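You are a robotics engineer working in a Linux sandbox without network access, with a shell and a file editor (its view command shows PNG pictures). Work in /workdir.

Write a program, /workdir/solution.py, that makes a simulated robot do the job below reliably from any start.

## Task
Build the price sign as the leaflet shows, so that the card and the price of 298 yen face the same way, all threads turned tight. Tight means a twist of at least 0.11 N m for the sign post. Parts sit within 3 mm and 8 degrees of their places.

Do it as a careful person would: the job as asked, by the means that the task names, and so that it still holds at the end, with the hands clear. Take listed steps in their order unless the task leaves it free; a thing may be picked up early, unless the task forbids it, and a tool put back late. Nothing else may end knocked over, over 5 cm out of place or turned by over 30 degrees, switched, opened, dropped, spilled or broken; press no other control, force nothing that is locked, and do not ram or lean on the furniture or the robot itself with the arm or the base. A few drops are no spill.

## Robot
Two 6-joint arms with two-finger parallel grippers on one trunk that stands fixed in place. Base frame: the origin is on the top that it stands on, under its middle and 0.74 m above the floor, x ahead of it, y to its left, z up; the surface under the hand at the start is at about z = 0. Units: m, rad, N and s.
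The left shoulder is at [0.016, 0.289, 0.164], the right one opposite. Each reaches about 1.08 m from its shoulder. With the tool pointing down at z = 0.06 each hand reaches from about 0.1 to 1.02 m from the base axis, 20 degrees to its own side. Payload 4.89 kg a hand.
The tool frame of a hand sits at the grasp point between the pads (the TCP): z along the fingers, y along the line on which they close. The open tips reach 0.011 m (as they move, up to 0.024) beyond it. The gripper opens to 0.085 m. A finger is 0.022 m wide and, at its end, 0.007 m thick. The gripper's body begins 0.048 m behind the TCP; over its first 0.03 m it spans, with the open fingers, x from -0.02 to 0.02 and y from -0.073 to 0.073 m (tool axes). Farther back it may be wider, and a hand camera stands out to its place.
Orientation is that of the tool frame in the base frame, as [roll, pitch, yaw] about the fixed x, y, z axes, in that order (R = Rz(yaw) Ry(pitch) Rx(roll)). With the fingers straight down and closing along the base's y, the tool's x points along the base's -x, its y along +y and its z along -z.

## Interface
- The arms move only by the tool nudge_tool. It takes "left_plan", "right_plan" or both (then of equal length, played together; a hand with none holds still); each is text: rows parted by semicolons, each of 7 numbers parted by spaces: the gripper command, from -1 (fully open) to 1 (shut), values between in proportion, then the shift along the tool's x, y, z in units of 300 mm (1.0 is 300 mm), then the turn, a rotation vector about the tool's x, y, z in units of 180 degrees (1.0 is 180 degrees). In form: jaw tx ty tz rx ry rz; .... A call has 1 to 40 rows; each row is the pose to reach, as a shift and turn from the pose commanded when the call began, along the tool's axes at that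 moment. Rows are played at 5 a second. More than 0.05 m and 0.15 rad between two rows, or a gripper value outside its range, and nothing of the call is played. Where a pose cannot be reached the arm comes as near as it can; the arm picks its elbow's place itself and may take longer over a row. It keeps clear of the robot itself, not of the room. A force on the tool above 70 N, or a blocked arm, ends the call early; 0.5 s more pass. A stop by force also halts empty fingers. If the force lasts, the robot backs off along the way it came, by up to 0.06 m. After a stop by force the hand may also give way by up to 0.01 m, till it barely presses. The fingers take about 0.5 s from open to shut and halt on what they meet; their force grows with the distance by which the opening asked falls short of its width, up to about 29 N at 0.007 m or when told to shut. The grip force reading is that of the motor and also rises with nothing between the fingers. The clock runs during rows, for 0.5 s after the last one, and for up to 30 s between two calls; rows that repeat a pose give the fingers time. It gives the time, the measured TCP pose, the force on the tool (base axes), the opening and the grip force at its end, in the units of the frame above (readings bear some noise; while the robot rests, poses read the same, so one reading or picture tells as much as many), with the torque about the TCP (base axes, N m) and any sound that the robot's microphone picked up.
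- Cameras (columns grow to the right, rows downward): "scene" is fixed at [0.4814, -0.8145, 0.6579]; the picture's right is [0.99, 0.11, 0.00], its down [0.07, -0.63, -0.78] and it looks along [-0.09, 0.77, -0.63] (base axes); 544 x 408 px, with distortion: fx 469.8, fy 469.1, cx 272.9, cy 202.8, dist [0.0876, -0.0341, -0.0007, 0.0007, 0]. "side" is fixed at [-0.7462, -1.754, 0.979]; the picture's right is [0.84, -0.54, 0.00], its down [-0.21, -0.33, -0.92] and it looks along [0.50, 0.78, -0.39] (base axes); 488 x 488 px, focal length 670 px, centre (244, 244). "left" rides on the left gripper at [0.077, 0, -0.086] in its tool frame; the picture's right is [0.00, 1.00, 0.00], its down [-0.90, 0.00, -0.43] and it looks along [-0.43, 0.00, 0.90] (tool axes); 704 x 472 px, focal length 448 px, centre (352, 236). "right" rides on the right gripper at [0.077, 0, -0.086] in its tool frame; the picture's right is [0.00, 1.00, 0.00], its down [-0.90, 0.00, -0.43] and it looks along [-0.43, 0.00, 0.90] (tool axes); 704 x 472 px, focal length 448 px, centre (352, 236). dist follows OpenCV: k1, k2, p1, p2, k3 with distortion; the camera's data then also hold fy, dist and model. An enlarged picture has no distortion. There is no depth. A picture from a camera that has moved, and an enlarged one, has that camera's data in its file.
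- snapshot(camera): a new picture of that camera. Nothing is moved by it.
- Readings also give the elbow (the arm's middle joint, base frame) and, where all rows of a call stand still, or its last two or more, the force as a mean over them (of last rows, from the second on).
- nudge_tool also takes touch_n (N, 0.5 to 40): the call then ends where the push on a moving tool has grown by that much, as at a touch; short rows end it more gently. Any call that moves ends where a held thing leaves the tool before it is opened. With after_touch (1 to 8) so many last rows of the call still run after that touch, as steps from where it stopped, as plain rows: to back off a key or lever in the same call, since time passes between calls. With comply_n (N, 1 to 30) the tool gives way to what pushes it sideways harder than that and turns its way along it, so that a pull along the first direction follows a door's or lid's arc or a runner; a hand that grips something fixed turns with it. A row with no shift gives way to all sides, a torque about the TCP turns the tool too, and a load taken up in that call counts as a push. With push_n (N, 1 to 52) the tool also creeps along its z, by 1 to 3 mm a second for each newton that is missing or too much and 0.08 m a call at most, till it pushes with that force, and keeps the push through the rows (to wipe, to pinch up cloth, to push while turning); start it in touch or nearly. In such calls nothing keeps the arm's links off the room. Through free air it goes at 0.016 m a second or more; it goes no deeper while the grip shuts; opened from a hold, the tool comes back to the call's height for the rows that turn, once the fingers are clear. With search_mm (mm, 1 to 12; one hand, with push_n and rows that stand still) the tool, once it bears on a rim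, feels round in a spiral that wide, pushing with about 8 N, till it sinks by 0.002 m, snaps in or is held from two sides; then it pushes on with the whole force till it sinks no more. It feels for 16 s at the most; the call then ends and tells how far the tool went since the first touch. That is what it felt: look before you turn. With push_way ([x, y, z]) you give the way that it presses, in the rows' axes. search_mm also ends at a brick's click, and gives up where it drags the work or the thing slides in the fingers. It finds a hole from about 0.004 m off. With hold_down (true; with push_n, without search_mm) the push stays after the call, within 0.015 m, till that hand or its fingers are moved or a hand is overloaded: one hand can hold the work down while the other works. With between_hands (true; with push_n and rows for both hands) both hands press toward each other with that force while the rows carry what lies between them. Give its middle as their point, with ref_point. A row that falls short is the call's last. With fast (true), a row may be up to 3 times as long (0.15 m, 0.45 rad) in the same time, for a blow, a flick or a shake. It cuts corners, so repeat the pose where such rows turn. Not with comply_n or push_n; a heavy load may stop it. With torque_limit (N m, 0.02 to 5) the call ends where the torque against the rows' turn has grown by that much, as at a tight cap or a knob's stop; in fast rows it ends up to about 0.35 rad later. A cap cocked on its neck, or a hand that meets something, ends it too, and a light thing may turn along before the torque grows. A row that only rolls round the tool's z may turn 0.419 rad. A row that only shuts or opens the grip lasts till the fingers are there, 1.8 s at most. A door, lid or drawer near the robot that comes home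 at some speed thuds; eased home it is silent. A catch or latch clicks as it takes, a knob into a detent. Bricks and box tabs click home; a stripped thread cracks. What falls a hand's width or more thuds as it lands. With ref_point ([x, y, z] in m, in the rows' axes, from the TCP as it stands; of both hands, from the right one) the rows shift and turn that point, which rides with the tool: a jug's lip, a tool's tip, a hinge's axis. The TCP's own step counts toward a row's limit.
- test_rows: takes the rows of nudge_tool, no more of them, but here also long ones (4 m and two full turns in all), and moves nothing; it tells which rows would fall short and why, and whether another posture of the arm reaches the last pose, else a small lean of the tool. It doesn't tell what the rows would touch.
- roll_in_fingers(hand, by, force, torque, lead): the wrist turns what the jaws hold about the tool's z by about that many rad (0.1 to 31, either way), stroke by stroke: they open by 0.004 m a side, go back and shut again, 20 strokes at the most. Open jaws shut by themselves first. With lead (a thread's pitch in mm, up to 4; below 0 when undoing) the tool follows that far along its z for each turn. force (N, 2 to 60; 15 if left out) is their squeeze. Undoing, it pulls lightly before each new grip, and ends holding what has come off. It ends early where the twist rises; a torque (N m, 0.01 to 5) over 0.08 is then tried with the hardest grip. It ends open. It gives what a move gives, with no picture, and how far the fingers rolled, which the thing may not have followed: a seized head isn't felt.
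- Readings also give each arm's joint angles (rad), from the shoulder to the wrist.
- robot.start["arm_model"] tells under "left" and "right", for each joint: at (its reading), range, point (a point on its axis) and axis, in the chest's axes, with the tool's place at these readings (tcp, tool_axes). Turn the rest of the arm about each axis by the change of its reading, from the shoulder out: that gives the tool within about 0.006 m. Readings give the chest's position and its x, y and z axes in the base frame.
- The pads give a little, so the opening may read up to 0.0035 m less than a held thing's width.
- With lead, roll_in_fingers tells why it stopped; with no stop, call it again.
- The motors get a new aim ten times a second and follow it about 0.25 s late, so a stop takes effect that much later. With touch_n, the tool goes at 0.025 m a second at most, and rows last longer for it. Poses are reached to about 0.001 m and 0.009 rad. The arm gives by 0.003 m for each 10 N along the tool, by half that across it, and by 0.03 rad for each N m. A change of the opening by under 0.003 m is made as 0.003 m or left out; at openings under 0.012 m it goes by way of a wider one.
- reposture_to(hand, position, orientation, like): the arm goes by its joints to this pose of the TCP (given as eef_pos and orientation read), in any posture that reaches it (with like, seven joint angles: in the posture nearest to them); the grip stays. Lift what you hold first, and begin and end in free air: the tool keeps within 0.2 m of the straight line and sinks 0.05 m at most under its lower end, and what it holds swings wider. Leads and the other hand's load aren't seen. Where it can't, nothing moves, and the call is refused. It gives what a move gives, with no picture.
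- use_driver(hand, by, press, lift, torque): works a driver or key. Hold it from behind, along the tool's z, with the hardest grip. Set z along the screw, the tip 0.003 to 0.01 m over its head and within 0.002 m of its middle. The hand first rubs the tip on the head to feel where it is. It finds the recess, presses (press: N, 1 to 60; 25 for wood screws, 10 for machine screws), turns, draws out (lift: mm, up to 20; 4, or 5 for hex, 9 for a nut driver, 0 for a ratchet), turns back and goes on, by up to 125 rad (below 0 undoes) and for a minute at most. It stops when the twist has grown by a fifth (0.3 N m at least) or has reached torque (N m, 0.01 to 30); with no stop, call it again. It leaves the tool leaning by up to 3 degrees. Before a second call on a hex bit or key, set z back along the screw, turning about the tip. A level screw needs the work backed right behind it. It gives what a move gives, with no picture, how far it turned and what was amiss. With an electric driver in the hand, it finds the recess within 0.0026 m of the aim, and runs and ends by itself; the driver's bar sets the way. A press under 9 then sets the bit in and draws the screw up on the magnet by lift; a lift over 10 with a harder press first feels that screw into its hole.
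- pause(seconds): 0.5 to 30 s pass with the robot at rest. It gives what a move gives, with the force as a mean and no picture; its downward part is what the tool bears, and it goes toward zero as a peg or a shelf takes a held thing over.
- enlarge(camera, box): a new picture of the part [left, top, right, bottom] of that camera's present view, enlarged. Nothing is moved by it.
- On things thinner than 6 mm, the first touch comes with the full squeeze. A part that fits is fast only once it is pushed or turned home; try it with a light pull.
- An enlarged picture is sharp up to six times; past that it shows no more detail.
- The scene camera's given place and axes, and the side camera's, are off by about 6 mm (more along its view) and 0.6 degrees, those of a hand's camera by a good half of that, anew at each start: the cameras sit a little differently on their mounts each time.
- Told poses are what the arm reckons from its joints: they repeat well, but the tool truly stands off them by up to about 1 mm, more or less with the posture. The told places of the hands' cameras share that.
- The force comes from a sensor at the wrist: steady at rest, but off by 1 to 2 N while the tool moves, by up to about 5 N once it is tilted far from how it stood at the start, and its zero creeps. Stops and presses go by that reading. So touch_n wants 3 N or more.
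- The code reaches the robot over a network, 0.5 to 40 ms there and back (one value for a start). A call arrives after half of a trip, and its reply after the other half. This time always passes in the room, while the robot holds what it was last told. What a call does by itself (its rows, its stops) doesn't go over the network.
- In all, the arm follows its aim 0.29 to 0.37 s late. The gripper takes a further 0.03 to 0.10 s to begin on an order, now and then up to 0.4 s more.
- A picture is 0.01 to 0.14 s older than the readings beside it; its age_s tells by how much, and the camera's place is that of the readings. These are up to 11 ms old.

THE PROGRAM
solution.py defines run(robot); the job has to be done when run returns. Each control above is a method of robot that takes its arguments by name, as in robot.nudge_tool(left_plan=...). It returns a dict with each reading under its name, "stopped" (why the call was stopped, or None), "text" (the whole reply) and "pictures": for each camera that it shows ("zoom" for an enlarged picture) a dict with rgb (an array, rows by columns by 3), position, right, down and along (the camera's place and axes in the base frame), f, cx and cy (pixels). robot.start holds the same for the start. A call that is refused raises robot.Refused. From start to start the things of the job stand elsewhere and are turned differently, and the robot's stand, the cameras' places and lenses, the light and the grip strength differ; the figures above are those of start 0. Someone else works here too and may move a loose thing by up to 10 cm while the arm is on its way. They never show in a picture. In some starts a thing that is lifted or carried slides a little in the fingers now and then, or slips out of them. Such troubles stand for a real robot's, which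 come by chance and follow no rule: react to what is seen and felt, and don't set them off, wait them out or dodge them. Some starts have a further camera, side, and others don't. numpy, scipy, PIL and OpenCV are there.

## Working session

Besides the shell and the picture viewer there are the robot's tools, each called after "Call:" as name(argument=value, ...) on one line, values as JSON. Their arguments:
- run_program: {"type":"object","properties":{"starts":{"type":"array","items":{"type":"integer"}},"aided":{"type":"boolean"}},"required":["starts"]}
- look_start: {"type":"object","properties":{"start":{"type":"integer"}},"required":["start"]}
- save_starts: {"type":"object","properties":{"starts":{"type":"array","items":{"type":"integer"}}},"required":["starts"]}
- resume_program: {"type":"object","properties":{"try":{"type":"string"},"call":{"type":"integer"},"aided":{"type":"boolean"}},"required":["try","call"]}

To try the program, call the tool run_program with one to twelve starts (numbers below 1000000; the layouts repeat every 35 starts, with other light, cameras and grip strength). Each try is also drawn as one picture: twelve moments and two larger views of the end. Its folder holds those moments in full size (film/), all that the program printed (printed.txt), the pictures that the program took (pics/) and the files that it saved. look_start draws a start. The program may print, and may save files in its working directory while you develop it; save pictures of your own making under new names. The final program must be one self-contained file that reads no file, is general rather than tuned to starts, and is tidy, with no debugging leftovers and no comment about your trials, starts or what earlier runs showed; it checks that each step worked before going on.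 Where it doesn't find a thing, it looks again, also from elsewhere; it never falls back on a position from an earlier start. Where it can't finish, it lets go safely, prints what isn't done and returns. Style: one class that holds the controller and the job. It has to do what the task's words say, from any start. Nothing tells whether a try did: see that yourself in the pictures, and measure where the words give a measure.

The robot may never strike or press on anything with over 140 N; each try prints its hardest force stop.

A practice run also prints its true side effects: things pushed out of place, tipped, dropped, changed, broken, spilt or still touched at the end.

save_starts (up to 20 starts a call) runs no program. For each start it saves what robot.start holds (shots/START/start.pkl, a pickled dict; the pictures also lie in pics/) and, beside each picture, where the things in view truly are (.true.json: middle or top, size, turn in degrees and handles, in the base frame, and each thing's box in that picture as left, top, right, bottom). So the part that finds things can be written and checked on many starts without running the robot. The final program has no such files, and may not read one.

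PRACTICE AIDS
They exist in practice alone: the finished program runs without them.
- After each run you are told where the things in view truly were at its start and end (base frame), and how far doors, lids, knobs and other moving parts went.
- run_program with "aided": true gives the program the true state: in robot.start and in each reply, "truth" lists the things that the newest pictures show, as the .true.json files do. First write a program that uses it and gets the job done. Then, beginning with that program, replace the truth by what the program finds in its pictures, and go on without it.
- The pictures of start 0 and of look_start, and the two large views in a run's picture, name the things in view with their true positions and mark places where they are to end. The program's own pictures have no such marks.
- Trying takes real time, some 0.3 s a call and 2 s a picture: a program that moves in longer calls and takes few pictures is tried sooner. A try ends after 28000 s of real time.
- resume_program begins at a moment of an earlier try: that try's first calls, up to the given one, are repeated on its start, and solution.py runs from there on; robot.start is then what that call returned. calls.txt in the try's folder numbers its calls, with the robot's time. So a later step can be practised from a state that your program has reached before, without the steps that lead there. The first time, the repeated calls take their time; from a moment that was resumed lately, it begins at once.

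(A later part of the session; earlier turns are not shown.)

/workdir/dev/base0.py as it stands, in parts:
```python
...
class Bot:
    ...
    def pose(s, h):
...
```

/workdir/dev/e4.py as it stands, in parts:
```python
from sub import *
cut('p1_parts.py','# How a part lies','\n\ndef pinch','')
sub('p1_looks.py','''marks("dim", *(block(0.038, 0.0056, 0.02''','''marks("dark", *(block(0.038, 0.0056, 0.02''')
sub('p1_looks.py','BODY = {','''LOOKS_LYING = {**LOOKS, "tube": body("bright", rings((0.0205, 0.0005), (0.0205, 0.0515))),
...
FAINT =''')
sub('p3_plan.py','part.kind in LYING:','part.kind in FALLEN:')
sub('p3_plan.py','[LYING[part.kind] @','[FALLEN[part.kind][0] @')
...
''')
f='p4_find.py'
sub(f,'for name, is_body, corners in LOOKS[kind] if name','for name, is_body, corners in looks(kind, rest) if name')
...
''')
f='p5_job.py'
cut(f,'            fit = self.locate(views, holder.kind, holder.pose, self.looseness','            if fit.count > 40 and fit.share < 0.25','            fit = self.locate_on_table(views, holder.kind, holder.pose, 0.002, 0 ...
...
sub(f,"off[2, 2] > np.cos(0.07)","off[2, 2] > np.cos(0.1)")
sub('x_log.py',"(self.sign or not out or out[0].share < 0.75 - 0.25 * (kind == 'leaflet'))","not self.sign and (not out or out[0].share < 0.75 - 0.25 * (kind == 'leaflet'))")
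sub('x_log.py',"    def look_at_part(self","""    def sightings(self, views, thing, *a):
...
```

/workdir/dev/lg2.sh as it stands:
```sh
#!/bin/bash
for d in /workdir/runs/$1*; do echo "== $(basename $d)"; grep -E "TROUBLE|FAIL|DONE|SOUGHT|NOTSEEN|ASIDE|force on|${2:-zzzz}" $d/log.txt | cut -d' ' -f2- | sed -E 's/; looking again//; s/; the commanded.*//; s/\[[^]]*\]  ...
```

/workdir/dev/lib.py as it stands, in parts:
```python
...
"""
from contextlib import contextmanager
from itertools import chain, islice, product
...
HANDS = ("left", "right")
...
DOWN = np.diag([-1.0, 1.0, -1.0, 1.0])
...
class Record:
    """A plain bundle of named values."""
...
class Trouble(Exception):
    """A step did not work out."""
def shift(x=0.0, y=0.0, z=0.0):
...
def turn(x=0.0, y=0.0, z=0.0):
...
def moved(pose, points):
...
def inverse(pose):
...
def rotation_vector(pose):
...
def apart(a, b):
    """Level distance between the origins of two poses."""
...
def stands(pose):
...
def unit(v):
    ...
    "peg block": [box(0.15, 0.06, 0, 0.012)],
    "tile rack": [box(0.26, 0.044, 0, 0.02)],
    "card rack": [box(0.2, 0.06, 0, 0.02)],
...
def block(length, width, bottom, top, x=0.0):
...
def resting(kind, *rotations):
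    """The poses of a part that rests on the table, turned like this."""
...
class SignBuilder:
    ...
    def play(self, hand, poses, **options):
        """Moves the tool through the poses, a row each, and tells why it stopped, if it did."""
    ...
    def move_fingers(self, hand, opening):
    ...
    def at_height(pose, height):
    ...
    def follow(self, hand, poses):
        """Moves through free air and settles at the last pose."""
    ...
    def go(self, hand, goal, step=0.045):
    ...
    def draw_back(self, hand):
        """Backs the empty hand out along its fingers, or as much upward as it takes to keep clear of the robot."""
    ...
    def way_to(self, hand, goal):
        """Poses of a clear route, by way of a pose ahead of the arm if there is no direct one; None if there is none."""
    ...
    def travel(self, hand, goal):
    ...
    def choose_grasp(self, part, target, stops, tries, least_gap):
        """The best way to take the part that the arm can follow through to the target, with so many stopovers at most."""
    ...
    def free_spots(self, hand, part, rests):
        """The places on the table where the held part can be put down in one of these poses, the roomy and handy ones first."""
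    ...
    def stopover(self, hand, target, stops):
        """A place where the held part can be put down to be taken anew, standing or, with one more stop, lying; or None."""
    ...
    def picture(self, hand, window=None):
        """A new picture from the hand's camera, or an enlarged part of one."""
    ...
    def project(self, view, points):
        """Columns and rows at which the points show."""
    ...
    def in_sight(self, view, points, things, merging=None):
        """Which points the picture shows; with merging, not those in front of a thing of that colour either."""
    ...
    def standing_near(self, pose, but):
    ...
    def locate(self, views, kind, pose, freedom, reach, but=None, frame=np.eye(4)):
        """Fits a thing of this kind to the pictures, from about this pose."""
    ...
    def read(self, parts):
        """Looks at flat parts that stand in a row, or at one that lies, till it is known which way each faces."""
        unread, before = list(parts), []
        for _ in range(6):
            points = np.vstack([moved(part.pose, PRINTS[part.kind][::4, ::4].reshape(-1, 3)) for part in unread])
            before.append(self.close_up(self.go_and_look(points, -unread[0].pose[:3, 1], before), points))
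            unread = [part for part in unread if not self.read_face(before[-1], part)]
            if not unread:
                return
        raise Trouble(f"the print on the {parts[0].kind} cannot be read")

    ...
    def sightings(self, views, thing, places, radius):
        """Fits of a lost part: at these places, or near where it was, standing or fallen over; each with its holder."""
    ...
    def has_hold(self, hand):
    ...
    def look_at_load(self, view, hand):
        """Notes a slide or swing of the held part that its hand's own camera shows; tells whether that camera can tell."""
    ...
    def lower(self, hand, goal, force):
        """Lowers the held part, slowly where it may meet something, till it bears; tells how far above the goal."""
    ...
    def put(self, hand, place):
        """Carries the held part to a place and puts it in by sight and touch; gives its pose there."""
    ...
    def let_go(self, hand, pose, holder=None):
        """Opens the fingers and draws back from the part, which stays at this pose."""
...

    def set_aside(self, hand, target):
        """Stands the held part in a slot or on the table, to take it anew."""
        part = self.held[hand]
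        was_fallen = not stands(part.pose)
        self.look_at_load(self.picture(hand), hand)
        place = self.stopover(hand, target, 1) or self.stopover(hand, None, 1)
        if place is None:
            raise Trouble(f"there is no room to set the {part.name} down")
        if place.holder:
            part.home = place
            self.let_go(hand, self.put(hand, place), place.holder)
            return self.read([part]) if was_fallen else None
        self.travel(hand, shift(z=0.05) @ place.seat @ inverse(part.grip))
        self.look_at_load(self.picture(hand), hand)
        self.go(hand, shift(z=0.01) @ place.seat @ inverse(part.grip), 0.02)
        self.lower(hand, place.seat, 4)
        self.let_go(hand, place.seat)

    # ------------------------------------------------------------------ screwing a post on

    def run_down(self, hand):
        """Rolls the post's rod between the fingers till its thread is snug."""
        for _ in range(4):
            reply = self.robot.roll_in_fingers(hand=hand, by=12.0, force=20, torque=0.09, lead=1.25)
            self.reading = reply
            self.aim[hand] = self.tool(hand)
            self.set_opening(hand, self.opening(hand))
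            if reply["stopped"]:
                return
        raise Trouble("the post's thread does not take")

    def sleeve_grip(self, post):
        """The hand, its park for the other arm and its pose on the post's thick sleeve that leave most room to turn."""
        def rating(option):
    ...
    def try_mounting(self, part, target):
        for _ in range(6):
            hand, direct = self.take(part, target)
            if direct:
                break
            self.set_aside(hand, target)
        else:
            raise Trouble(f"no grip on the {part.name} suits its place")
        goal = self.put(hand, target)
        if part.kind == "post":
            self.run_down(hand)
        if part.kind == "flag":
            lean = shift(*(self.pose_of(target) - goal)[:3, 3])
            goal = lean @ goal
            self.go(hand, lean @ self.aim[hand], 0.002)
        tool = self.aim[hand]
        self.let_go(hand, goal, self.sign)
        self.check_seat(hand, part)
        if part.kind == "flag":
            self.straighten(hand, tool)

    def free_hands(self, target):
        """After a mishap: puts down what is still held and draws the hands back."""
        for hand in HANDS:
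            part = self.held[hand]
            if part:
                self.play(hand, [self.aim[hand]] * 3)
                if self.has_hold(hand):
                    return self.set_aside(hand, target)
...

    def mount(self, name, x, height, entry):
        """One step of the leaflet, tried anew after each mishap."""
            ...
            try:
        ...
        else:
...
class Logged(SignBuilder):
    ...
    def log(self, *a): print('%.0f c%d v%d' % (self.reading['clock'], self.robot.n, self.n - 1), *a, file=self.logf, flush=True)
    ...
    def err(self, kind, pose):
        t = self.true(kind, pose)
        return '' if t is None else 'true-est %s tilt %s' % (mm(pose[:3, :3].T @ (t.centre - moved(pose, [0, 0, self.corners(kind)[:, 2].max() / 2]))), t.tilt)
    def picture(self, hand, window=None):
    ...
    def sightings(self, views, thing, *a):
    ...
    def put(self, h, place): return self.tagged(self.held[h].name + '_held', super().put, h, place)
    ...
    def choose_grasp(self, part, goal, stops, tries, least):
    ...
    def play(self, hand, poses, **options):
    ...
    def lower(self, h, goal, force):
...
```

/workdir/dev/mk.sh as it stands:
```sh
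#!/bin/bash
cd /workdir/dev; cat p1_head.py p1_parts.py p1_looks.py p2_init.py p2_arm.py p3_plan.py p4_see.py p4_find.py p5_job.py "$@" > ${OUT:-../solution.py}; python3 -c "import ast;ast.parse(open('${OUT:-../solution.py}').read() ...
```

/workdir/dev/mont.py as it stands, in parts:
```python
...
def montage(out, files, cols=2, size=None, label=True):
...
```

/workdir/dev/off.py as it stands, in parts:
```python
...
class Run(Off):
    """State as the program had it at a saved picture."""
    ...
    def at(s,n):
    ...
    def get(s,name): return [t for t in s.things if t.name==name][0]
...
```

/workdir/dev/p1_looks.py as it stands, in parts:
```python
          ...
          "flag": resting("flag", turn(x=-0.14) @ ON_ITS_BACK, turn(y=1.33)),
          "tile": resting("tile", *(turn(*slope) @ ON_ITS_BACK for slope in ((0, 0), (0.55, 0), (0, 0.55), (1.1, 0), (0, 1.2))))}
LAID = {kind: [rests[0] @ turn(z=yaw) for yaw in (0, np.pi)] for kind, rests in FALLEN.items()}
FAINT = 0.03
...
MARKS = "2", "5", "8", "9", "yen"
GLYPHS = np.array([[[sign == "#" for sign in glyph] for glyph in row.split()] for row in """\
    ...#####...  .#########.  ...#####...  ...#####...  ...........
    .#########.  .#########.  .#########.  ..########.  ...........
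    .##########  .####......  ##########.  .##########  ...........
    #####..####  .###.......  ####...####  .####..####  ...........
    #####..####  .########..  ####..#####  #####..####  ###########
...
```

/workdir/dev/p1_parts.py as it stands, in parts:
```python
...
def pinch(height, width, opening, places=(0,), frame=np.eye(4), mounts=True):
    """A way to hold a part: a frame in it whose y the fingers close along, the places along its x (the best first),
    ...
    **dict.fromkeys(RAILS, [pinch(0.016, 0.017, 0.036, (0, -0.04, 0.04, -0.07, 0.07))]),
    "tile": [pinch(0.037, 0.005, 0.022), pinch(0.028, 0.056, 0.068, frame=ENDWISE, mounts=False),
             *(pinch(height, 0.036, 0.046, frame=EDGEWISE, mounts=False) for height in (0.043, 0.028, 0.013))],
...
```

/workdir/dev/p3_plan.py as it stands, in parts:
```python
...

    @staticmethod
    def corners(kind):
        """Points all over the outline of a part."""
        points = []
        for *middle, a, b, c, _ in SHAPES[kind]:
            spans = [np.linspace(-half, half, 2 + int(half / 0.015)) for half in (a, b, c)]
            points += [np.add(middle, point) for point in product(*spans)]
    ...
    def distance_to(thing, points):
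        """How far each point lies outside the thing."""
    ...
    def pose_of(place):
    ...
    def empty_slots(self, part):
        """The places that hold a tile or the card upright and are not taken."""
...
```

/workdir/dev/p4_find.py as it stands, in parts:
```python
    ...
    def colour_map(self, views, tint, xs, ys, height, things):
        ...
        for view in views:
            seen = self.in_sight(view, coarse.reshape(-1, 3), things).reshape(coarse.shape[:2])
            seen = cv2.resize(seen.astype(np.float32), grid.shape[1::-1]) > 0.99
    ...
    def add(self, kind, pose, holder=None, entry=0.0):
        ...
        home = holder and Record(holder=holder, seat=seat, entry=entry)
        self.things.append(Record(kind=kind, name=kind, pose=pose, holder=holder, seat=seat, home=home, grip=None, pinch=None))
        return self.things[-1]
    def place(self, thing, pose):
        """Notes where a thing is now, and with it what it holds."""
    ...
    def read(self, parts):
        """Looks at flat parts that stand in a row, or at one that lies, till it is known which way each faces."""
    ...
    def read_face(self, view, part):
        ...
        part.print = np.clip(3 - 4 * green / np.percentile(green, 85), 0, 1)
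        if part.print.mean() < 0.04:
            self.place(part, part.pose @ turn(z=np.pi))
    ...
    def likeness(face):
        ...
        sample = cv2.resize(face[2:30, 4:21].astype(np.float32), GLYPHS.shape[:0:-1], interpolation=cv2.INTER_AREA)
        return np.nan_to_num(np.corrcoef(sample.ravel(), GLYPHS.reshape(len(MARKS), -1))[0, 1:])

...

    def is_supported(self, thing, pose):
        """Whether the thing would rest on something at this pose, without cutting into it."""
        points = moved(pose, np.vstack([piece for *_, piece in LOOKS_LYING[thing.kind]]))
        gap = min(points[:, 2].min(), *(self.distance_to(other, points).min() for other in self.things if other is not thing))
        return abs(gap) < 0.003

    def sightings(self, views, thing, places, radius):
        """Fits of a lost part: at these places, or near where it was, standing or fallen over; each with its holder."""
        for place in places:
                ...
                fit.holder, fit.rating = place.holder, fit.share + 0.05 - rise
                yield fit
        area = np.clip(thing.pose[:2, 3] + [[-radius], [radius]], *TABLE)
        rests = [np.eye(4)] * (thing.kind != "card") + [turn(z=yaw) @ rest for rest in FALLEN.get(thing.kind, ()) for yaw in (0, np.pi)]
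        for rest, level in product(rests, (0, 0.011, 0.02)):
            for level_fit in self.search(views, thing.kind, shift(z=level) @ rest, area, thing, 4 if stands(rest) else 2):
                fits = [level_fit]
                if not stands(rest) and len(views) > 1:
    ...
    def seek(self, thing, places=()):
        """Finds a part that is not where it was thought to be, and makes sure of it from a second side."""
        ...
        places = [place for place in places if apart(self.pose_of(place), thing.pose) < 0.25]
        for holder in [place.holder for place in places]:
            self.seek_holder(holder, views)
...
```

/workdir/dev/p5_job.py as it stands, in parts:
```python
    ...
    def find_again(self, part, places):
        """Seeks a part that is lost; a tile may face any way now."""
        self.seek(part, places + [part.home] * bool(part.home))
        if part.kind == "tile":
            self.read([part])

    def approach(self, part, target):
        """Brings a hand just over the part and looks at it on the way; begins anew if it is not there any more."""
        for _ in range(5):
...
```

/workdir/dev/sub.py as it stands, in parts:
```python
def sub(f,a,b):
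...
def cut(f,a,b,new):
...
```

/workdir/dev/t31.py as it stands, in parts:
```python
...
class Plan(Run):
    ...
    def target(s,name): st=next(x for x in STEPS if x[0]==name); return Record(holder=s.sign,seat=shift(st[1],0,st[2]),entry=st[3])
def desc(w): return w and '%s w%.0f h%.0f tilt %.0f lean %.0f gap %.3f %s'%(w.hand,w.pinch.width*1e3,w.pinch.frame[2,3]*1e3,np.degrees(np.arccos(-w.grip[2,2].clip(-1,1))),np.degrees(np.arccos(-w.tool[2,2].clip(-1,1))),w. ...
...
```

```bash
cd /workdir/dev; ls ../runs/027_start0 | head -20; for s in 0 12 18 20 15; do echo "== $s"; grep -E "TROUBLE|FAIL|DONE" ../runs/027_start$s/log.txt | cut -d' ' -f1,3- | sed -E 's/; looking again//; s/; the commanded.*//' | cut -c1-140 | tail -9; done
```

```text
calls.txt
film
film.png
log.txt
pics
print_card.pk
print_tile.pk
printed.txt
solution.py
v000_survey.pkl
v000_survey.png
v001_survey.pkl
v001_survey.png
v002_survey.pkl
v002_survey.png
v003_survey.pkl
v003_survey.png
v004_survey.pkl
v004_survey.png
v005_survey.pkl
== 0
1208 v95   INSERT FAILED
1240 v97   INSERT FAILED
1273 v99   INSERT FAILED
1273 v99 TROUBLE the tile 9 does not go into its place
1289 v101   INSERT FAILED
1321 v103   INSERT FAILED
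1354 v105   INSERT FAILED
1354 v105 TROUBLE the tile 9 does not go into its place
1354 v105 FAIL <run_path>.Trouble: the tile 9 could not be mounted ['run 1806', 'build 1693', 'mount 1686']
== 12
94 v19 TROUBLE DROPPED post from 0.12
539 v41 TROUBLE DROPPED tile 2 from 0.24
738 v54 TROUBLE the tile 2 did not stay in its place
797 v62 TROUBLE the print on the tile cannot be read
848 v70 TROUBLE the print on the tile cannot be read
890 v78 TROUBLE the print on the tile cannot be read
933 v86 TROUBLE the print on the tile cannot be read
971 v93 TROUBLE no hand gets at the tile 2
971 v93 FAIL <run_path>.Trouble: the tile 2 could not be mounted ['run 1806', 'build 1693', 'mount 1686']
== 18
424 v29 TROUBLE DROPPED black rail from 0.19
502 v37 TROUBLE DROPPED tile 2 from 0.25
560 v43 TROUBLE the tile 2 is not between the fingers
908 v56 TROUBLE the tile 2 is nowhere to be seen
969 v61 TROUBLE no hand gets at the tile 2
1116 v70 TROUBLE no hand gets at the tile 2
1485 v83 TROUBLE the tile 2 is nowhere to be seen
1553 v93 TROUBLE no hand gets at the tile 2
1553 v93 FAIL <run_path>.Trouble: the tile 2 could not be mounted ['run 1806', 'build 1693', 'mount 1686']
== 20
93 v19 TROUBLE DROPPED post from 0.12
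576 v46 TROUBLE DROPPED tile 8 from 0.25
715 v59 TROUBLE no hand gets at the tile 8
765 v65 TROUBLE no hand gets at the tile 8
820 v71 TROUBLE no hand gets at the tile 8
865 v76 TROUBLE no hand gets at the tile 8
898 v79 TROUBLE no hand gets at the tile 8
1002 v91 TROUBLE no hand gets at the tile 8
1002 v91 FAIL <run_path>.Trouble: the tile 8 could not be mounted ['run 1806', 'build 1693', 'mount 1686']
== 15
834 v75 TROUBLE DROPPED red rail from 0.16
983 v91 TROUBLE the left arm did not get there (stopped in row 9 (left hand): the held thing left the tool
1086 v103 TROUBLE the card is nowhere to be seen
1208 v115 TROUBLE the card is nowhere to be seen
1307 v126 TROUBLE the card is nowhere to be seen
1399 v137 TROUBLE the card is nowhere to be seen
1503 v148 TROUBLE the card is nowhere to be seen
1600 v159 TROUBLE the card is nowhere to be seen
1600 v159 FAIL <run_path>.Trouble: the card could not be mounted ['run 1806', 'build 1693', 'mount 1686']
```

```bash
cd /workdir/dev; cat mont.py; rm -f m1.png; python3 - <<'E'
from off import *
ims=[]
for run,ns in (('027_start0',(54,56,59)),('027_start12',(45,47,48)),('027_start18',(39,40,41)),('027_start20',(49,50,51))):
    R=Run(run)
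    for n in ns:
        v=R.at(n); rack=R.get('tile rack')
        px=R.project(v,moved(rack.pose,block(.3,.12,0,.06))); im=v.rgb[:,:,::-1].astype(np.uint8)
        c=px.mean(0).clip([200,135],[504,337]).astype(int)
        im=im[c[1]-135:c[1]+135,c[0]-200:c[0]+200].copy() if v.f<460 else cv2.resize(im,(400,270),interpolation=cv2.INTER_AREA)
        cv2.putText(im,run[4:]+v.name,(4,16),0,0.5,(255,0,255),1); ims.append(im)
    print(run,[(t['name'][:5],np.round(t['centre'],3).tolist(),round(t['tilt']),round(t['yaw'])) for t in v.p['truth'] if 'tile' in t['name']])
cv2.imwrite('m1.png',np.vstack([np.hstack(ims[i:i+3]) for i in range(0,12,3)]))
E
```

```text
import sys, cv2, numpy as np
def montage(out, files, cols=2, size=None, label=True):
    ims=[]
    for f in files:
        im=cv2.imread(f) if isinstance(f,str) else f.copy()
        if size is None: size=(im.shape[1],im.shape[0])
        im=cv2.resize(im,size,interpolation=cv2.INTER_AREA if im.shape[1]>size[0] else cv2.INTER_CUBIC)
        if label and isinstance(f,str): cv2.putText(im,f.split('/')[-1][:-4],(4,16),0,0.55,(255,0,255),1)
        ims.append(im)
    while len(ims)%cols: ims.append(np.zeros_like(ims[0]))
    cv2.imwrite(out,np.vstack([np.hstack(ims[i:i+cols]) for i in range(0,len(ims),cols)]))
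if __name__=='__main__':
    a=sys.argv[1:]
    size=None
    if 'x' in a[2] and a[2][0].isdigit(): size=tuple(int(v) for v in a.pop(2).split('x'))
    montage(a[0],a[2:],int(a[1]),size)
027_start0 [('yen t', [0.288, 0.361, 0.034], 0, -102), ('eight', [0.267, 0.263, 0.034], 0, -102), ('two t', [0.307, 0.026, 0.084], 3, -90), ('nine ', [0.245, 0.16, 0.039], 14, -102), ('tile ', [0.267, 0.263, 0.01], 0, -102), ('five ', [0.277, 0.312, 0.034], 0, -102)]
027_start12 [('yen t', [0.304, 0.412, 0.034], 0, -85), ('eight', [0.313, 0.312, 0.034], 0, -85), ('two t', [0.317, 0.268, 0.039], 16, -85), ('nine ', [0.322, 0.213, 0.034], 0, -85), ('five ', [0.308, 0.362, 0.034], 0, -85)]
027_start18 [('yen t', [0.339, 0.438, 0.034], 0, -95), ('eight', [0.331, 0.34, 0.035], 2, -95), ('two t', [0.327, 0.294, 0.039], 25, -95), ('nine ', [0.323, 0.239, 0.034], 0, -95), ('five ', [0.335, 0.388, 0.034], 0, -95), ('tile ', [0.331, 0.338, 0.01], 0, -95)]
027_start20 [('yen t', [0.285, 0.446, 0.034], 0, -80), ('eight', [0.302, 0.342, 0.033], 113, 100), ('two t', [0.36, 0.124, 0.084], 0, -90), ('nine ', [0.361, 0.081, 0.084], 0, -90), ('five ', [0.293, 0.397, 0.034], 0, -80), ('tile ', [0.301, 0.348, 0.01], 0, -80)]
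```

View /workdir/dev/m1.png

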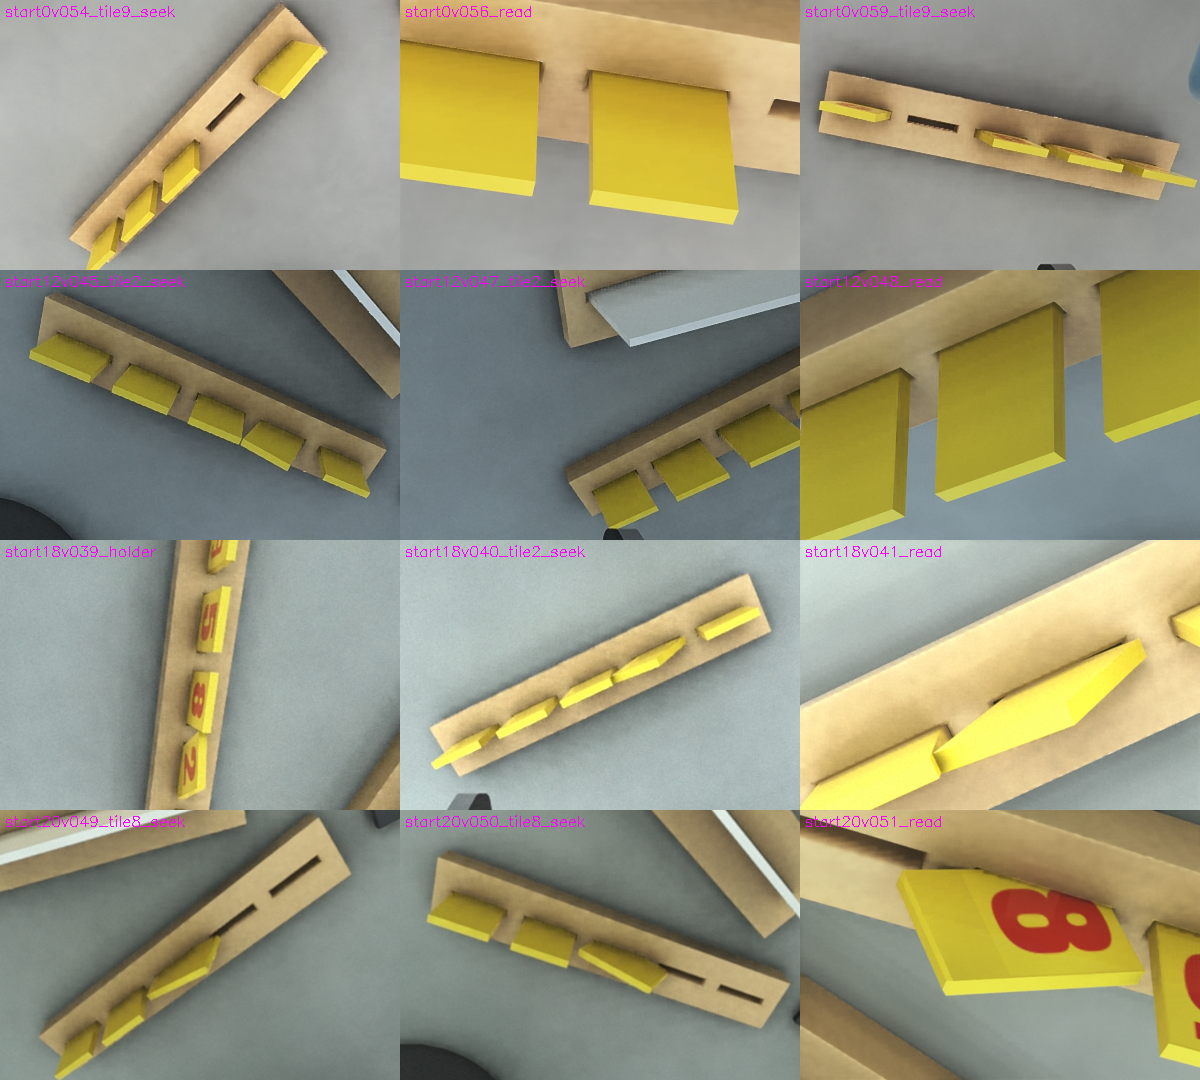

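```bash
cd /workdir/runs; ls | cut -c1-3 | uniq -c | tr '\n' ' '; echo; for d in 0[12]*; do [ -f $d/log.txt ] && awk -v d=$d '/^[0-9]+ c[0-9]+ v[0-9]+ grasp/{g=$5" "$6} /left the tool/ && /STOP/{print d, g, $8}' $d/log.txt; done | sed -E 's/ (left|right) / /' | tr '\n' ';'; echo; grep -c "grasp" 02[0-7]*/log.txt | awk -F: '{s+=$2} END{print s}'; grep -h "grasp card" 0[12]*/log.txt | wc -l
```

```text
      1 003       1 004       1 005       3 006       1 007       1 008       1 009       1 010       1 011       2 012       4 013       1 014       1 015      10 016       2 017       2 018       1 019       1 020       4 021       1 022      12 023       4 024      12 025      10 026      10 027 
013_start0  hand):;016_start10  hand):;016_start10  hand):;016_start12  hand):;016_start12  hand):;016_start9  hand):;017_start0 black rail 20;018_start0 tile 2 10;023_start11 post 12;023_start11 tile yen 26;023_start21 tile yen 19;023_start30 tile yen 5;023_start4 tile 8 10;024_start9 tile 9 5;025_start11 black rail 7;025_start21 tile 2 5;026_start1 tile 2 22;026_start1 tube 10;026_start1 tube 30;026_start1 card 13;026_start13 tile 2 5;026_start13 tile yen 12;026_start13 tile yen 9;026_start34 black rail 7;026_start4 post 4;026_start4 flag 16;027_start0 tile 9 9;027_start15 card 9;
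671
51
```

```bash
cd /workdir/dev; rm -f m1.png; ls ../runs/027_start15/film | tr '\n' ' '; python3 - <<'E'
from off import *
R=Run('027_start15'); ims=[]
for n in (92,93,95):
    v=R.at(n); ims.append(v.rgb[:,:,::-1].astype(np.uint8))
    print([(t['name'][:5],np.round(t['centre'],3).tolist(),round(t['tilt']),round(t['yaw'])) for t in v.p['truth'] if 'card' in t['name']])
ims.append(cv2.imread('/workdir/start0/pics/000_side.png'))
montage('m1.png',ims,2,(600,402))
E
```

```text
00_0s.png 01_28s.png 02_97s.png 03_128s.png 04_244s.png 05_368s.png 06_509s.png 07_649s.png 08_897s.png 09_1117s.png 10_1466s.png 11_1609s.png [('red c', [0.359, 0.11, 0.135], 0, 90), ('croqu', [0.461, 0.343, 0.002], 90, -70), ('card ', [0.531, 0.371, 0.01], 0, -70)]
[('red c', [0.359, 0.11, 0.135], 0, 90), ('croqu', [0.461, 0.343, 0.002], 90, -70), ('card ', [0.531, 0.371, 0.01], 0, -70)]
[('red c', [0.359, 0.11, 0.135], 0, 90), ('croqu', [0.461, 0.343, 0.002], 90, -70)]
```

View /workdir/dev/m1.png

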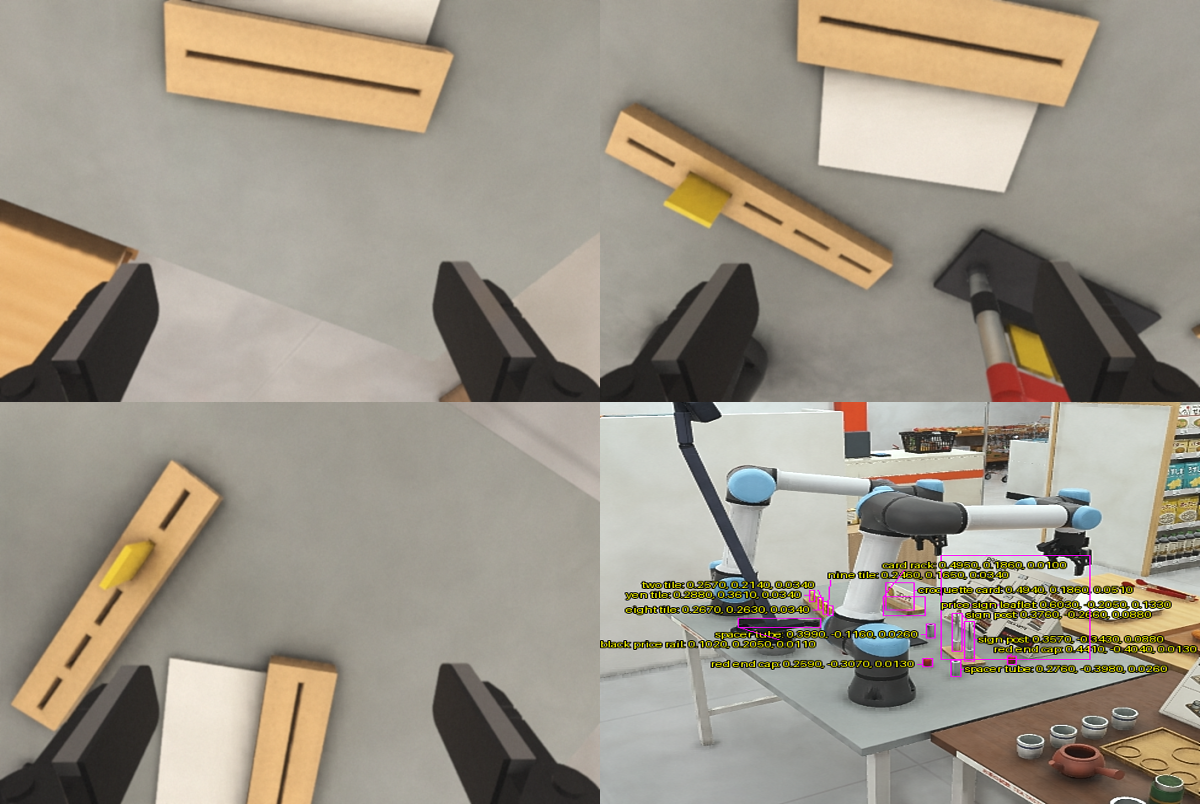

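```bash
cd /workdir/dev; sed -n '/v60 SOUGHT/,$p' ../runs/027_start0/log.txt | cut -d' ' -f3- | sed -E 's/true-est/te/; s/; looking again//' | grep -v "confirm\|lowered\|sight" | cut -c1-120 | head -40
```

```text
v60 SOUGHT tile 9 [0.265 0.243 0.047] -> [0.246 0.163 0.014] up 1.00 on tile rack te [2.7 -0.8 -3.0] tilt 14
v66 TROUBLE the print on the tile cannot be read
v66 SEEK tile 9
v66 SEEKHOLDER foot
v67 SEEKHOLDER tile rack
v70 SOUGHT tile 9 [0.246 0.163 0.014] -> [0.245 0.162 0.014] up 1.00 on tile rack te [1.9 0.2 -3.1] tilt 14
v76 TROUBLE the print on the tile cannot be read
v76 SEEK tile 9
v76 SEEKHOLDER foot
v77 SEEKHOLDER tile rack
v79 SOUGHT tile 9 [0.245 0.162 0.014] -> [0.244 0.161 0.014] up 1.00 on tile rack te [1.0 1.1 -3.1] tilt 14
v85 TROUBLE the print on the tile cannot be read
v85 SEEK tile 9
v85 SEEKHOLDER foot
v86 SEEKHOLDER tile rack
v90 SOUGHT tile 9 [0.244 0.161 0.014] -> [0.278 0.312 0.04 ] up 0.01 on None te [6.0 1.1 -28.6] tilt 0
v91 read 0.12/8 [0.01]
v91 grasp tile 9 left tilt 27 w5 lean 63 gap 0.000 ASIDE
v92   look ok 0.65/30 [0.1 -1.1] te [-6.1 -0.0 -27.9] tilt 0
v93   look ok 0.73/29 [-0.0 -0.0] te [-6.0 0.0 -29.6] tilt 0
v94   load 1.00/16 [0.0 3.5] -0.0deg te [-6.0 0.3 17.2] tilt 4
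v95   load 0.73/35 [-0.0 -3.1] -0.0deg te [-6.6 -0.3 19.7] tilt 90
v95   INSERT FAILED
v96   load 0.71/35 [-0.0 -0.0] 0.0deg te [-6.4 -0.2 19.9] tilt 90
v97   side 0.25/46 [0.2 8.4] 0.8deg te [-7.1 -0.2 11.3] tilt 90
v97   INSERT FAILED
v98   load 0.76/35 [-0.0 -0.0] 0.0deg te [-6.1 -0.4 20.3] tilt 90
v99   side 0.22/46 [-0.2 8.5] 0.1deg te [-5.8 -0.4 11.7] tilt 90
v99   INSERT FAILED
v99 TROUBLE the tile 9 does not go into its place
v100   load 0.50/38 [-0.0 -0.0] 0.0deg te [-5.8 -0.2 19.4] tilt 90
v101   load 0.76/35 [-0.0 -0.0] -0.0deg te [-6.3 0.5 20.4] tilt 90
v101   INSERT FAILED
v102   load 0.73/35 [-0.0 -0.0] 0.0deg te [-6.3 -0.4 20.1] tilt 90
v103   side 0.14/45 [-4.6 9.4] 8.9deg te [-7.6 -0.4 9.8] tilt 90
v103   INSERT FAILED
v104   load 0.71/35 [-0.0 -0.0] 0.0deg te [-5.7 -0.2 19.6] tilt 90
v105   side 0.21/43 [1.2 8.4] 1.4deg te [-7.8 -0.3 10.8] tilt 90
v105   INSERT FAILED
v105 TROUBLE the tile 9 does not go into its place
```

```bash
cd /workdir/dev; cp p*.py bak/; python3 - <<'E'
from sub import *
sub('p1_looks.py','''LAID = {kind''','''# A tile that drops into a slot askew stands on a corner and leans on the slot's end.
COCKED = [shift(side * 0.0185 * np.cos(2 * angle)) @ turn(y=side * angle) @ shift(-side * 0.018)
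          for side in (1, -1) for angle in np.radians([10, 21, 33, 45, 57, 68])]
LAID = {kind''')
sub('p1_looks.py','''((0, 0), (0.55, 0), (0, 0.55), (1.1, 0), (0, 1.2))))}''','''((0, 0), (0.55, 0), (0, 0.55), (1.1, 0), (0, 1.2), (0, np.pi / 2))))}''')
sub('p1_parts.py','''    "tile": [pinch(0.037, 0.005, 0.022), pinch(0.028''','''    "tile": [pinch(0.037, 0.005, 0.022), pinch(0.019, 0.005, 0.022, mounts=False), pinch(0.028''')
sub('p3_plan.py','''    def corners(kind):
        """Points all over the outline of a part."""''','''    def corners(kind, spacing=0.03):
        """Points all over the boxes that hold a part."""''')
sub('p3_plan.py','2 + int(half / 0.015)','2 + int(2 * half / spacing)')
sub('p4_find.py','seen = self.in_sight(view, coarse.reshape(-1, 3), things).reshape','seen = self.in_sight(view, coarse.reshape(-1, 3), things, tint).reshape')
cut('p4_find.py','    def is_supported','    def sightings','''    def is_supported(self, thing, pose):
        """Whether the thing would rest on something at this pose, without cutting into it."""
        points = moved(pose, self.corners(thing.kind, 0.003))
        points = points[self.distance_to(Record(kind=thing.kind, pose=pose), points) < 0.0003]
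        gaps = np.min([points[:, 2]] + [self.distance_to(other, points) for other in self.standing_near(pose, thing)], 0)
        return abs(gaps.min()) < 0.003 and (gaps < -0.0015).mean() < 0.015 + 0.1 * (gaps == points[:, 2])[gaps < 0].all()

''')
sub('p4_find.py','''                yield fit
        area =''','''                yield fit
            for lean in COCKED * (thing.kind == "tile"):
                fit = self.locate(views, "tile", self.pose_of(place) @ lean, (0.003, 0.0007, 0.002, 0.03, 0.08, 0.02), 0.005, thing, shift(z=0.028))
                fit.holder, fit.rating = None, fit.share
                yield fit
        area =''')
sub('p4_find.py','for holder in [place.holder for place in places]:','for holder in dict.fromkeys(place.holder for place in places):')
sub('p5_job.py','''        self.seek(part, places + [part.home] * bool(part.home))
        if part.kind == "tile":
            self.read([part])''','''        if part.kind == "tile":
            self.seek(part, self.empty_slots(part)[::2])
            self.read([part])
        else:
            self.seek(part, places + [part.home] * bool(part.home))''')
cut('p4_find.py','        if part.print.mean() < 0.04:','    @staticmethod\n    def likeness','''        part.is_read = part.print.mean() > 0.04
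        if not part.is_read:
            self.place(part, part.pose @ turn(z=np.pi))
            return part.pose[2, 1] > 0.3
        if part.kind == "card":
            return True
        if part.print[:12].mean() < 0.04 and self.likeness(part.print).max() < 0.5:
            self.place(part, part.pose @ shift(z=0.056) @ turn(y=np.pi))
            return False
        likeness = self.likeness(part.print)
        return likeness.max() > 0.7 and part.name in ("tile", f"tile {MARKS[likeness.argmax()]}")

''')
sub('p4_find.py','''        return np.nan_to_num(np.corrcoef(sample.ravel(), GLYPHS.reshape(len(MARKS), -1))[0, 1:])''','''        sample, *glyphs = (unit(pattern.ravel() - pattern.mean()) for pattern in (sample, *GLYPHS))
        return np.array(glyphs) @ sample''')
sub('p4_find.py','grip=None, pinch=None))','grip=None, pinch=None, is_read=True))')
E
grep -n "is_supported" -A6 p4_find.py | head -8; grep -n "def search" -A3 t26.py; sed -n 1,40p t31.py
```

```text
244:    def is_supported(self, thing, pose):
245-        """Whether the thing would rest on something at this pose, without cutting into it."""
246-        points = moved(pose, self.corners(thing.kind, 0.003))
247-        points = points[self.distance_to(Record(kind=thing.kind, pose=pose), points) < 0.0003]
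248-        gaps = np.min([points[:, 2]] + [self.distance_to(other, points) for other in self.standing_near(pose, thing)], 0)
249-        return abs(gaps.min()) < 0.003 and (gaps < -0.0015).mean() < 0.015 + 0.1 * (gaps == points[:, 2])[gaps < 0].all()
250-
--
from off import *
class Plan(Run):
    def at(s,n):
        v=super().at(n); s.aim=dict(v.p['aims']); s.jaw=dict.fromkeys(HANDS,0.); s.busy=v.p['busy']; s.misses=[]; s.headroom=0.12
        for t in s.things: t.home=None
        return v
    def opening(s,h): return 0.04
    def target(s,name): st=next(x for x in STEPS if x[0]==name); return Record(holder=s.sign,seat=shift(st[1],0,st[2]),entry=st[3])
def desc(w): return w and '%s w%.0f h%.0f tilt %.0f lean %.0f gap %.3f %s'%(w.hand,w.pinch.width*1e3,w.pinch.frame[2,3]*1e3,np.degrees(np.arccos(-w.grip[2,2].clip(-1,1))),np.degrees(np.arccos(-w.tool[2,2].clip(-1,1))),w.gap,'direct' if w.direct else '')
if __name__=='__main__':
    r=Plan('026_start16'); r.at(65); p=r.get('tile yen'); T=r.target('tile yen'); print(p.pose[:3,2],p.pose[:3,3])
    ways=list(islice(r.rated_grasps(p,r.pose_of(T)),16)); print(len(r.grasps(p)),len(ways))
    for w in ways[:16:2]:
        with r.supposing(p):
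            h=w.hand; r.suppose_parked(h,w.park); r.held[h],r.aim[h]=p,shift(z=0.03)@w.tool; p.grip,p.pinch=w.grip,w.pinch
            spots=list(islice(r.free_spots(h,p,[FALLEN['tile'][0]@turn(z=y) for y in (0,np.pi)]),200)); roomy=[x for x in spots if r.placing(h,p,p,x.seat,[0])[1]>0.008]
            print(desc(w),len(spots),len(roomy),max([r.placing(h,p,p,x.seat,[0])[1] for x in spots[:40]],default=0))
```

```bash
cd /workdir/dev; python3 - <<'E'
from sub import *
cut('p4_find.py','        gaps = np.min([points[:, 2]]','    def sightings','''        gaps = np.min([self.distance_to(other, points) for other in self.things if other is not thing], 0)
        return abs(min(gaps.min(), points[:, 2].min())) < 0.003 and (gaps < -0.0015).mean() < 0.015

''')
cut('p4_find.py','        part.is_read = part.print','    @staticmethod\n    def likeness','''        if part.print.mean() < 0.04:
            self.place(part, part.pose @ turn(z=np.pi))
            return part.pose[2, 1] > 0.3
        likeness = self.likeness(part.print)
        if part.kind == "tile" and part.print[:12].mean() < 0.04 and likeness.max() < 0.5:
            self.place(part, part.pose @ shift(z=0.056) @ turn(y=np.pi))
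            return True
        part.is_read = part.kind == "card" or likeness.max() > 0.7 and part.name in ("tile", f"tile {MARKS[likeness.argmax()]}")
        return part.is_read

''')
sub('p4_find.py','''        unread, before = list(parts), []
''','''        unread, before = list(parts), []
        for part in parts:
            part.is_read = False
''')
sub('p5_job.py','''            if direct:
                break''','''            if direct and part.is_read:
                break''')
cut('p5_job.py','    def set_aside','    # ------------------------------------------------------------------ screwing','''    def set_aside(self, hand, target):
        """Puts the held part in a slot or on the table, to take it anew."""
        part = self.held[hand]
        self.look_at_load(self.picture(hand), hand)
        place = self.stopover(hand, target, 1) or self.stopover(hand, None, 1)
        if place is None:
            raise Trouble(f"there is no room to set the {part.name} down")
        if place.holder:
            part.home = place
            self.let_go(hand, self.put(hand, place), place.holder)
            if not part.is_read:
                self.read([part])
        else:
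            self.travel(hand, shift(z=0.05) @ place.seat @ inverse(part.grip))
            self.look_at_load(self.picture(hand), hand)
            self.go(hand, shift(z=0.01) @ place.seat @ inverse(part.grip), 0.02)
            self.lower(hand, place.seat, 4)
            self.let_go(hand, place.seat)

    def put_down(self, hand):
        """Lowers the held part onto the table just as it sits in the fingers, or else onto what is under it, and lets go."""
        part = self.held[hand]
        goal, = resting(part.kind, turn(*rotation_vector(part.pose)))
        goal[:2, 3] = part.pose[:2, 3]
        for place in islice(self.free_spots(hand, part, resting(part.kind, turn(*rotation_vector(DOWN @ part.grip)))), 40):
            if poses := self.way_to(hand, shift(z=0.05) @ place.seat @ inverse(part.grip)):
                self.follow(hand, poses)
                goal = place.seat
                break
        self.lower(hand, shift(z=-0.01) @ goal, 4)
        self.let_go(hand, part.pose)

''')
cut('p5_job.py','    def free_hands','    def mount','''    def still_holds(self, hand):
        """Tells whether the hand has its part yet; opens the fingers if it has lost it."""
        part = self.held[hand]
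        if part:
            self.play(hand, [self.aim[hand]] * 3)
            if not self.has_hold(hand):
                self.held[hand], part.pose = None, self.at_height(part.pose, 0)
                self.move_fingers(hand, part.pinch.opening)
        return bool(self.held[hand])

    def free_hands(self, target=None):
        """After a mishap: puts down what is still held and draws the hands back."""
        for hand in HANDS:
            with suppress(Trouble):
                if self.still_holds(hand):
                    self.set_aside(hand, target)
            if self.still_holds(hand):
                self.put_down(hand)
            if self.aim[hand][2, 3] < 0.25:
                self.draw_back(hand)

''')
sub('p1_head.py','import contextmanager','import contextmanager, suppress')
sub('x_log.py','''    def free_hands(self, target):
        super().free_hands(target)
''','''    def put_down(self, h): self.log('  PUTDOWN'); super().put_down(h)
''')
sub('off.py',"        for t in s.things:\n            t.pinch","        for t in s.things:\n            t.is_read=True; t.home=None\n            t.pinch")
E
OUT=lib.py ./mk.sh x_log.py; cat > t33.py <<'E'
from t31 import *
import sys
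for run,name,ns in (('027_start0','tile 9',(53,54,55)),('027_start0','tile 9',(58,59)),('027_start12','tile 2',(43,44)),('027_start12','tile 2',(43,44,45,46,47)),('027_start18','tile 2',(38,39,40)),('027_start20','tile 8',(47,48,49,50)),('027_start15','tile 8',(45,46))):
    r=Plan(run); vs=[r.at(n) for n in ns]; p=r.get(name); t=time.time()
    places=[pl for pl in r.empty_slots(p)[::2] if apart(r.pose_of(pl),p.pose)<0.25]
    fits=sorted([f for f in r.sightings(vs,p,places,0.15+0.04*len(vs)) if f.count>25],key=lambda f:-f.rating)
    tr=[x for v in vs for x in v.truth if x.name==name]
    print(run,len(vs),len(places),'%.0fs'%(time.time()-t),tr and (tr[-1].centre,round(tr[-1].tilt)))
    if not tr or not fits: continue
    d=lambda f:np.linalg.norm(moved(f.pose,[0,0,.028])-tr[-1].centre)
    for f in [fits[0]]+[f for f in fits if d(f)>0.015][:1]: print('    %.2f/%d'%(f.rating,f.count),'err %.1f'%(d(f)*1e3),'tilt %.0f'%np.degrees(np.arccos(f.pose[2,2])),f.holder and f.holder.name)
    r.place(p,fits[0].pose); p.holder=fits[0].holder
    T=r.target(name); print('    ',desc(not stands(p.pose) and r.choose_grasp(p,T,1,8,0) or r.choose_grasp(p,T,2,16,-0.02)))
    p.pose=p.pose@shift(z=0.056)@turn(y=np.pi);  print('     flipped',desc(r.choose_grasp(p,T,1,8,0) or r.choose_grasp(p,T,2,16,-0.02)))
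E
python3 t33.py
```

```text
027_start0 3 4 28s (array([0.24, 0.16, 0.04]), 14)
    0.97/97 err 1.0 tilt 13 None
    0.52/115 err 54.2 tilt 0 tile rack
     right w5 h37 tilt 12 lean 3 gap 0.013 direct
     flipped None
027_start0 2 2 17s (array([0.24, 0.16, 0.04]), 14)
    0.98/90 err 0.6 tilt 14 None
    0.34/68 err 64.8 tilt 27 None
     right w5 h37 tilt 12 lean 3 gap 0.012 direct
     flipped None
027_start12 2 3 17s (array([0.32, 0.27, 0.04]), 16)
    0.91/85 err 0.6 tilt 16 None
    0.35/29 err 208.4 tilt 0 foot
     left w5 h37 tilt 12 lean 4 gap 0.012 direct
     flipped None
027_start12 5 3 47s (array([0.32, 0.27, 0.04]), 16)
    0.95/143 err 0.5 tilt 16 None
    0.50/147 err 18.4 tilt 27 None
     left w5 h37 tilt 12 lean 4 gap 0.012 direct
     flipped None
027_start18 3 3 24s (array([0.33, 0.29, 0.04]), 25)
    0.95/90 err 1.1 tilt 25 None
    0.14/66 err 270.3 tilt 0 foot
     left w5 h37 tilt 27 lean 2 gap 0.012 direct
     flipped None
027_start20 4 4 37s (array([0.3 , 0.34, 0.03]), 113)
    0.87/147 err 1.1 tilt 68 None
    0.39/124 err 15.8 tilt 23 None
     left w5 h37 tilt 27 lean 41 gap -0.001 direct
     flipped None
027_start15 2 3 24s (array([0.29, 0.43, 0.01]), 115)
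    0.76/132 err 2.5 tilt 115 None
    0.43/132 err 22.9 tilt 58 None
     left w36 h43 tilt 126 lean 11 gap 0.011 
     flipped left w36 h28 tilt 54 lean 11 gap 0.012 
```

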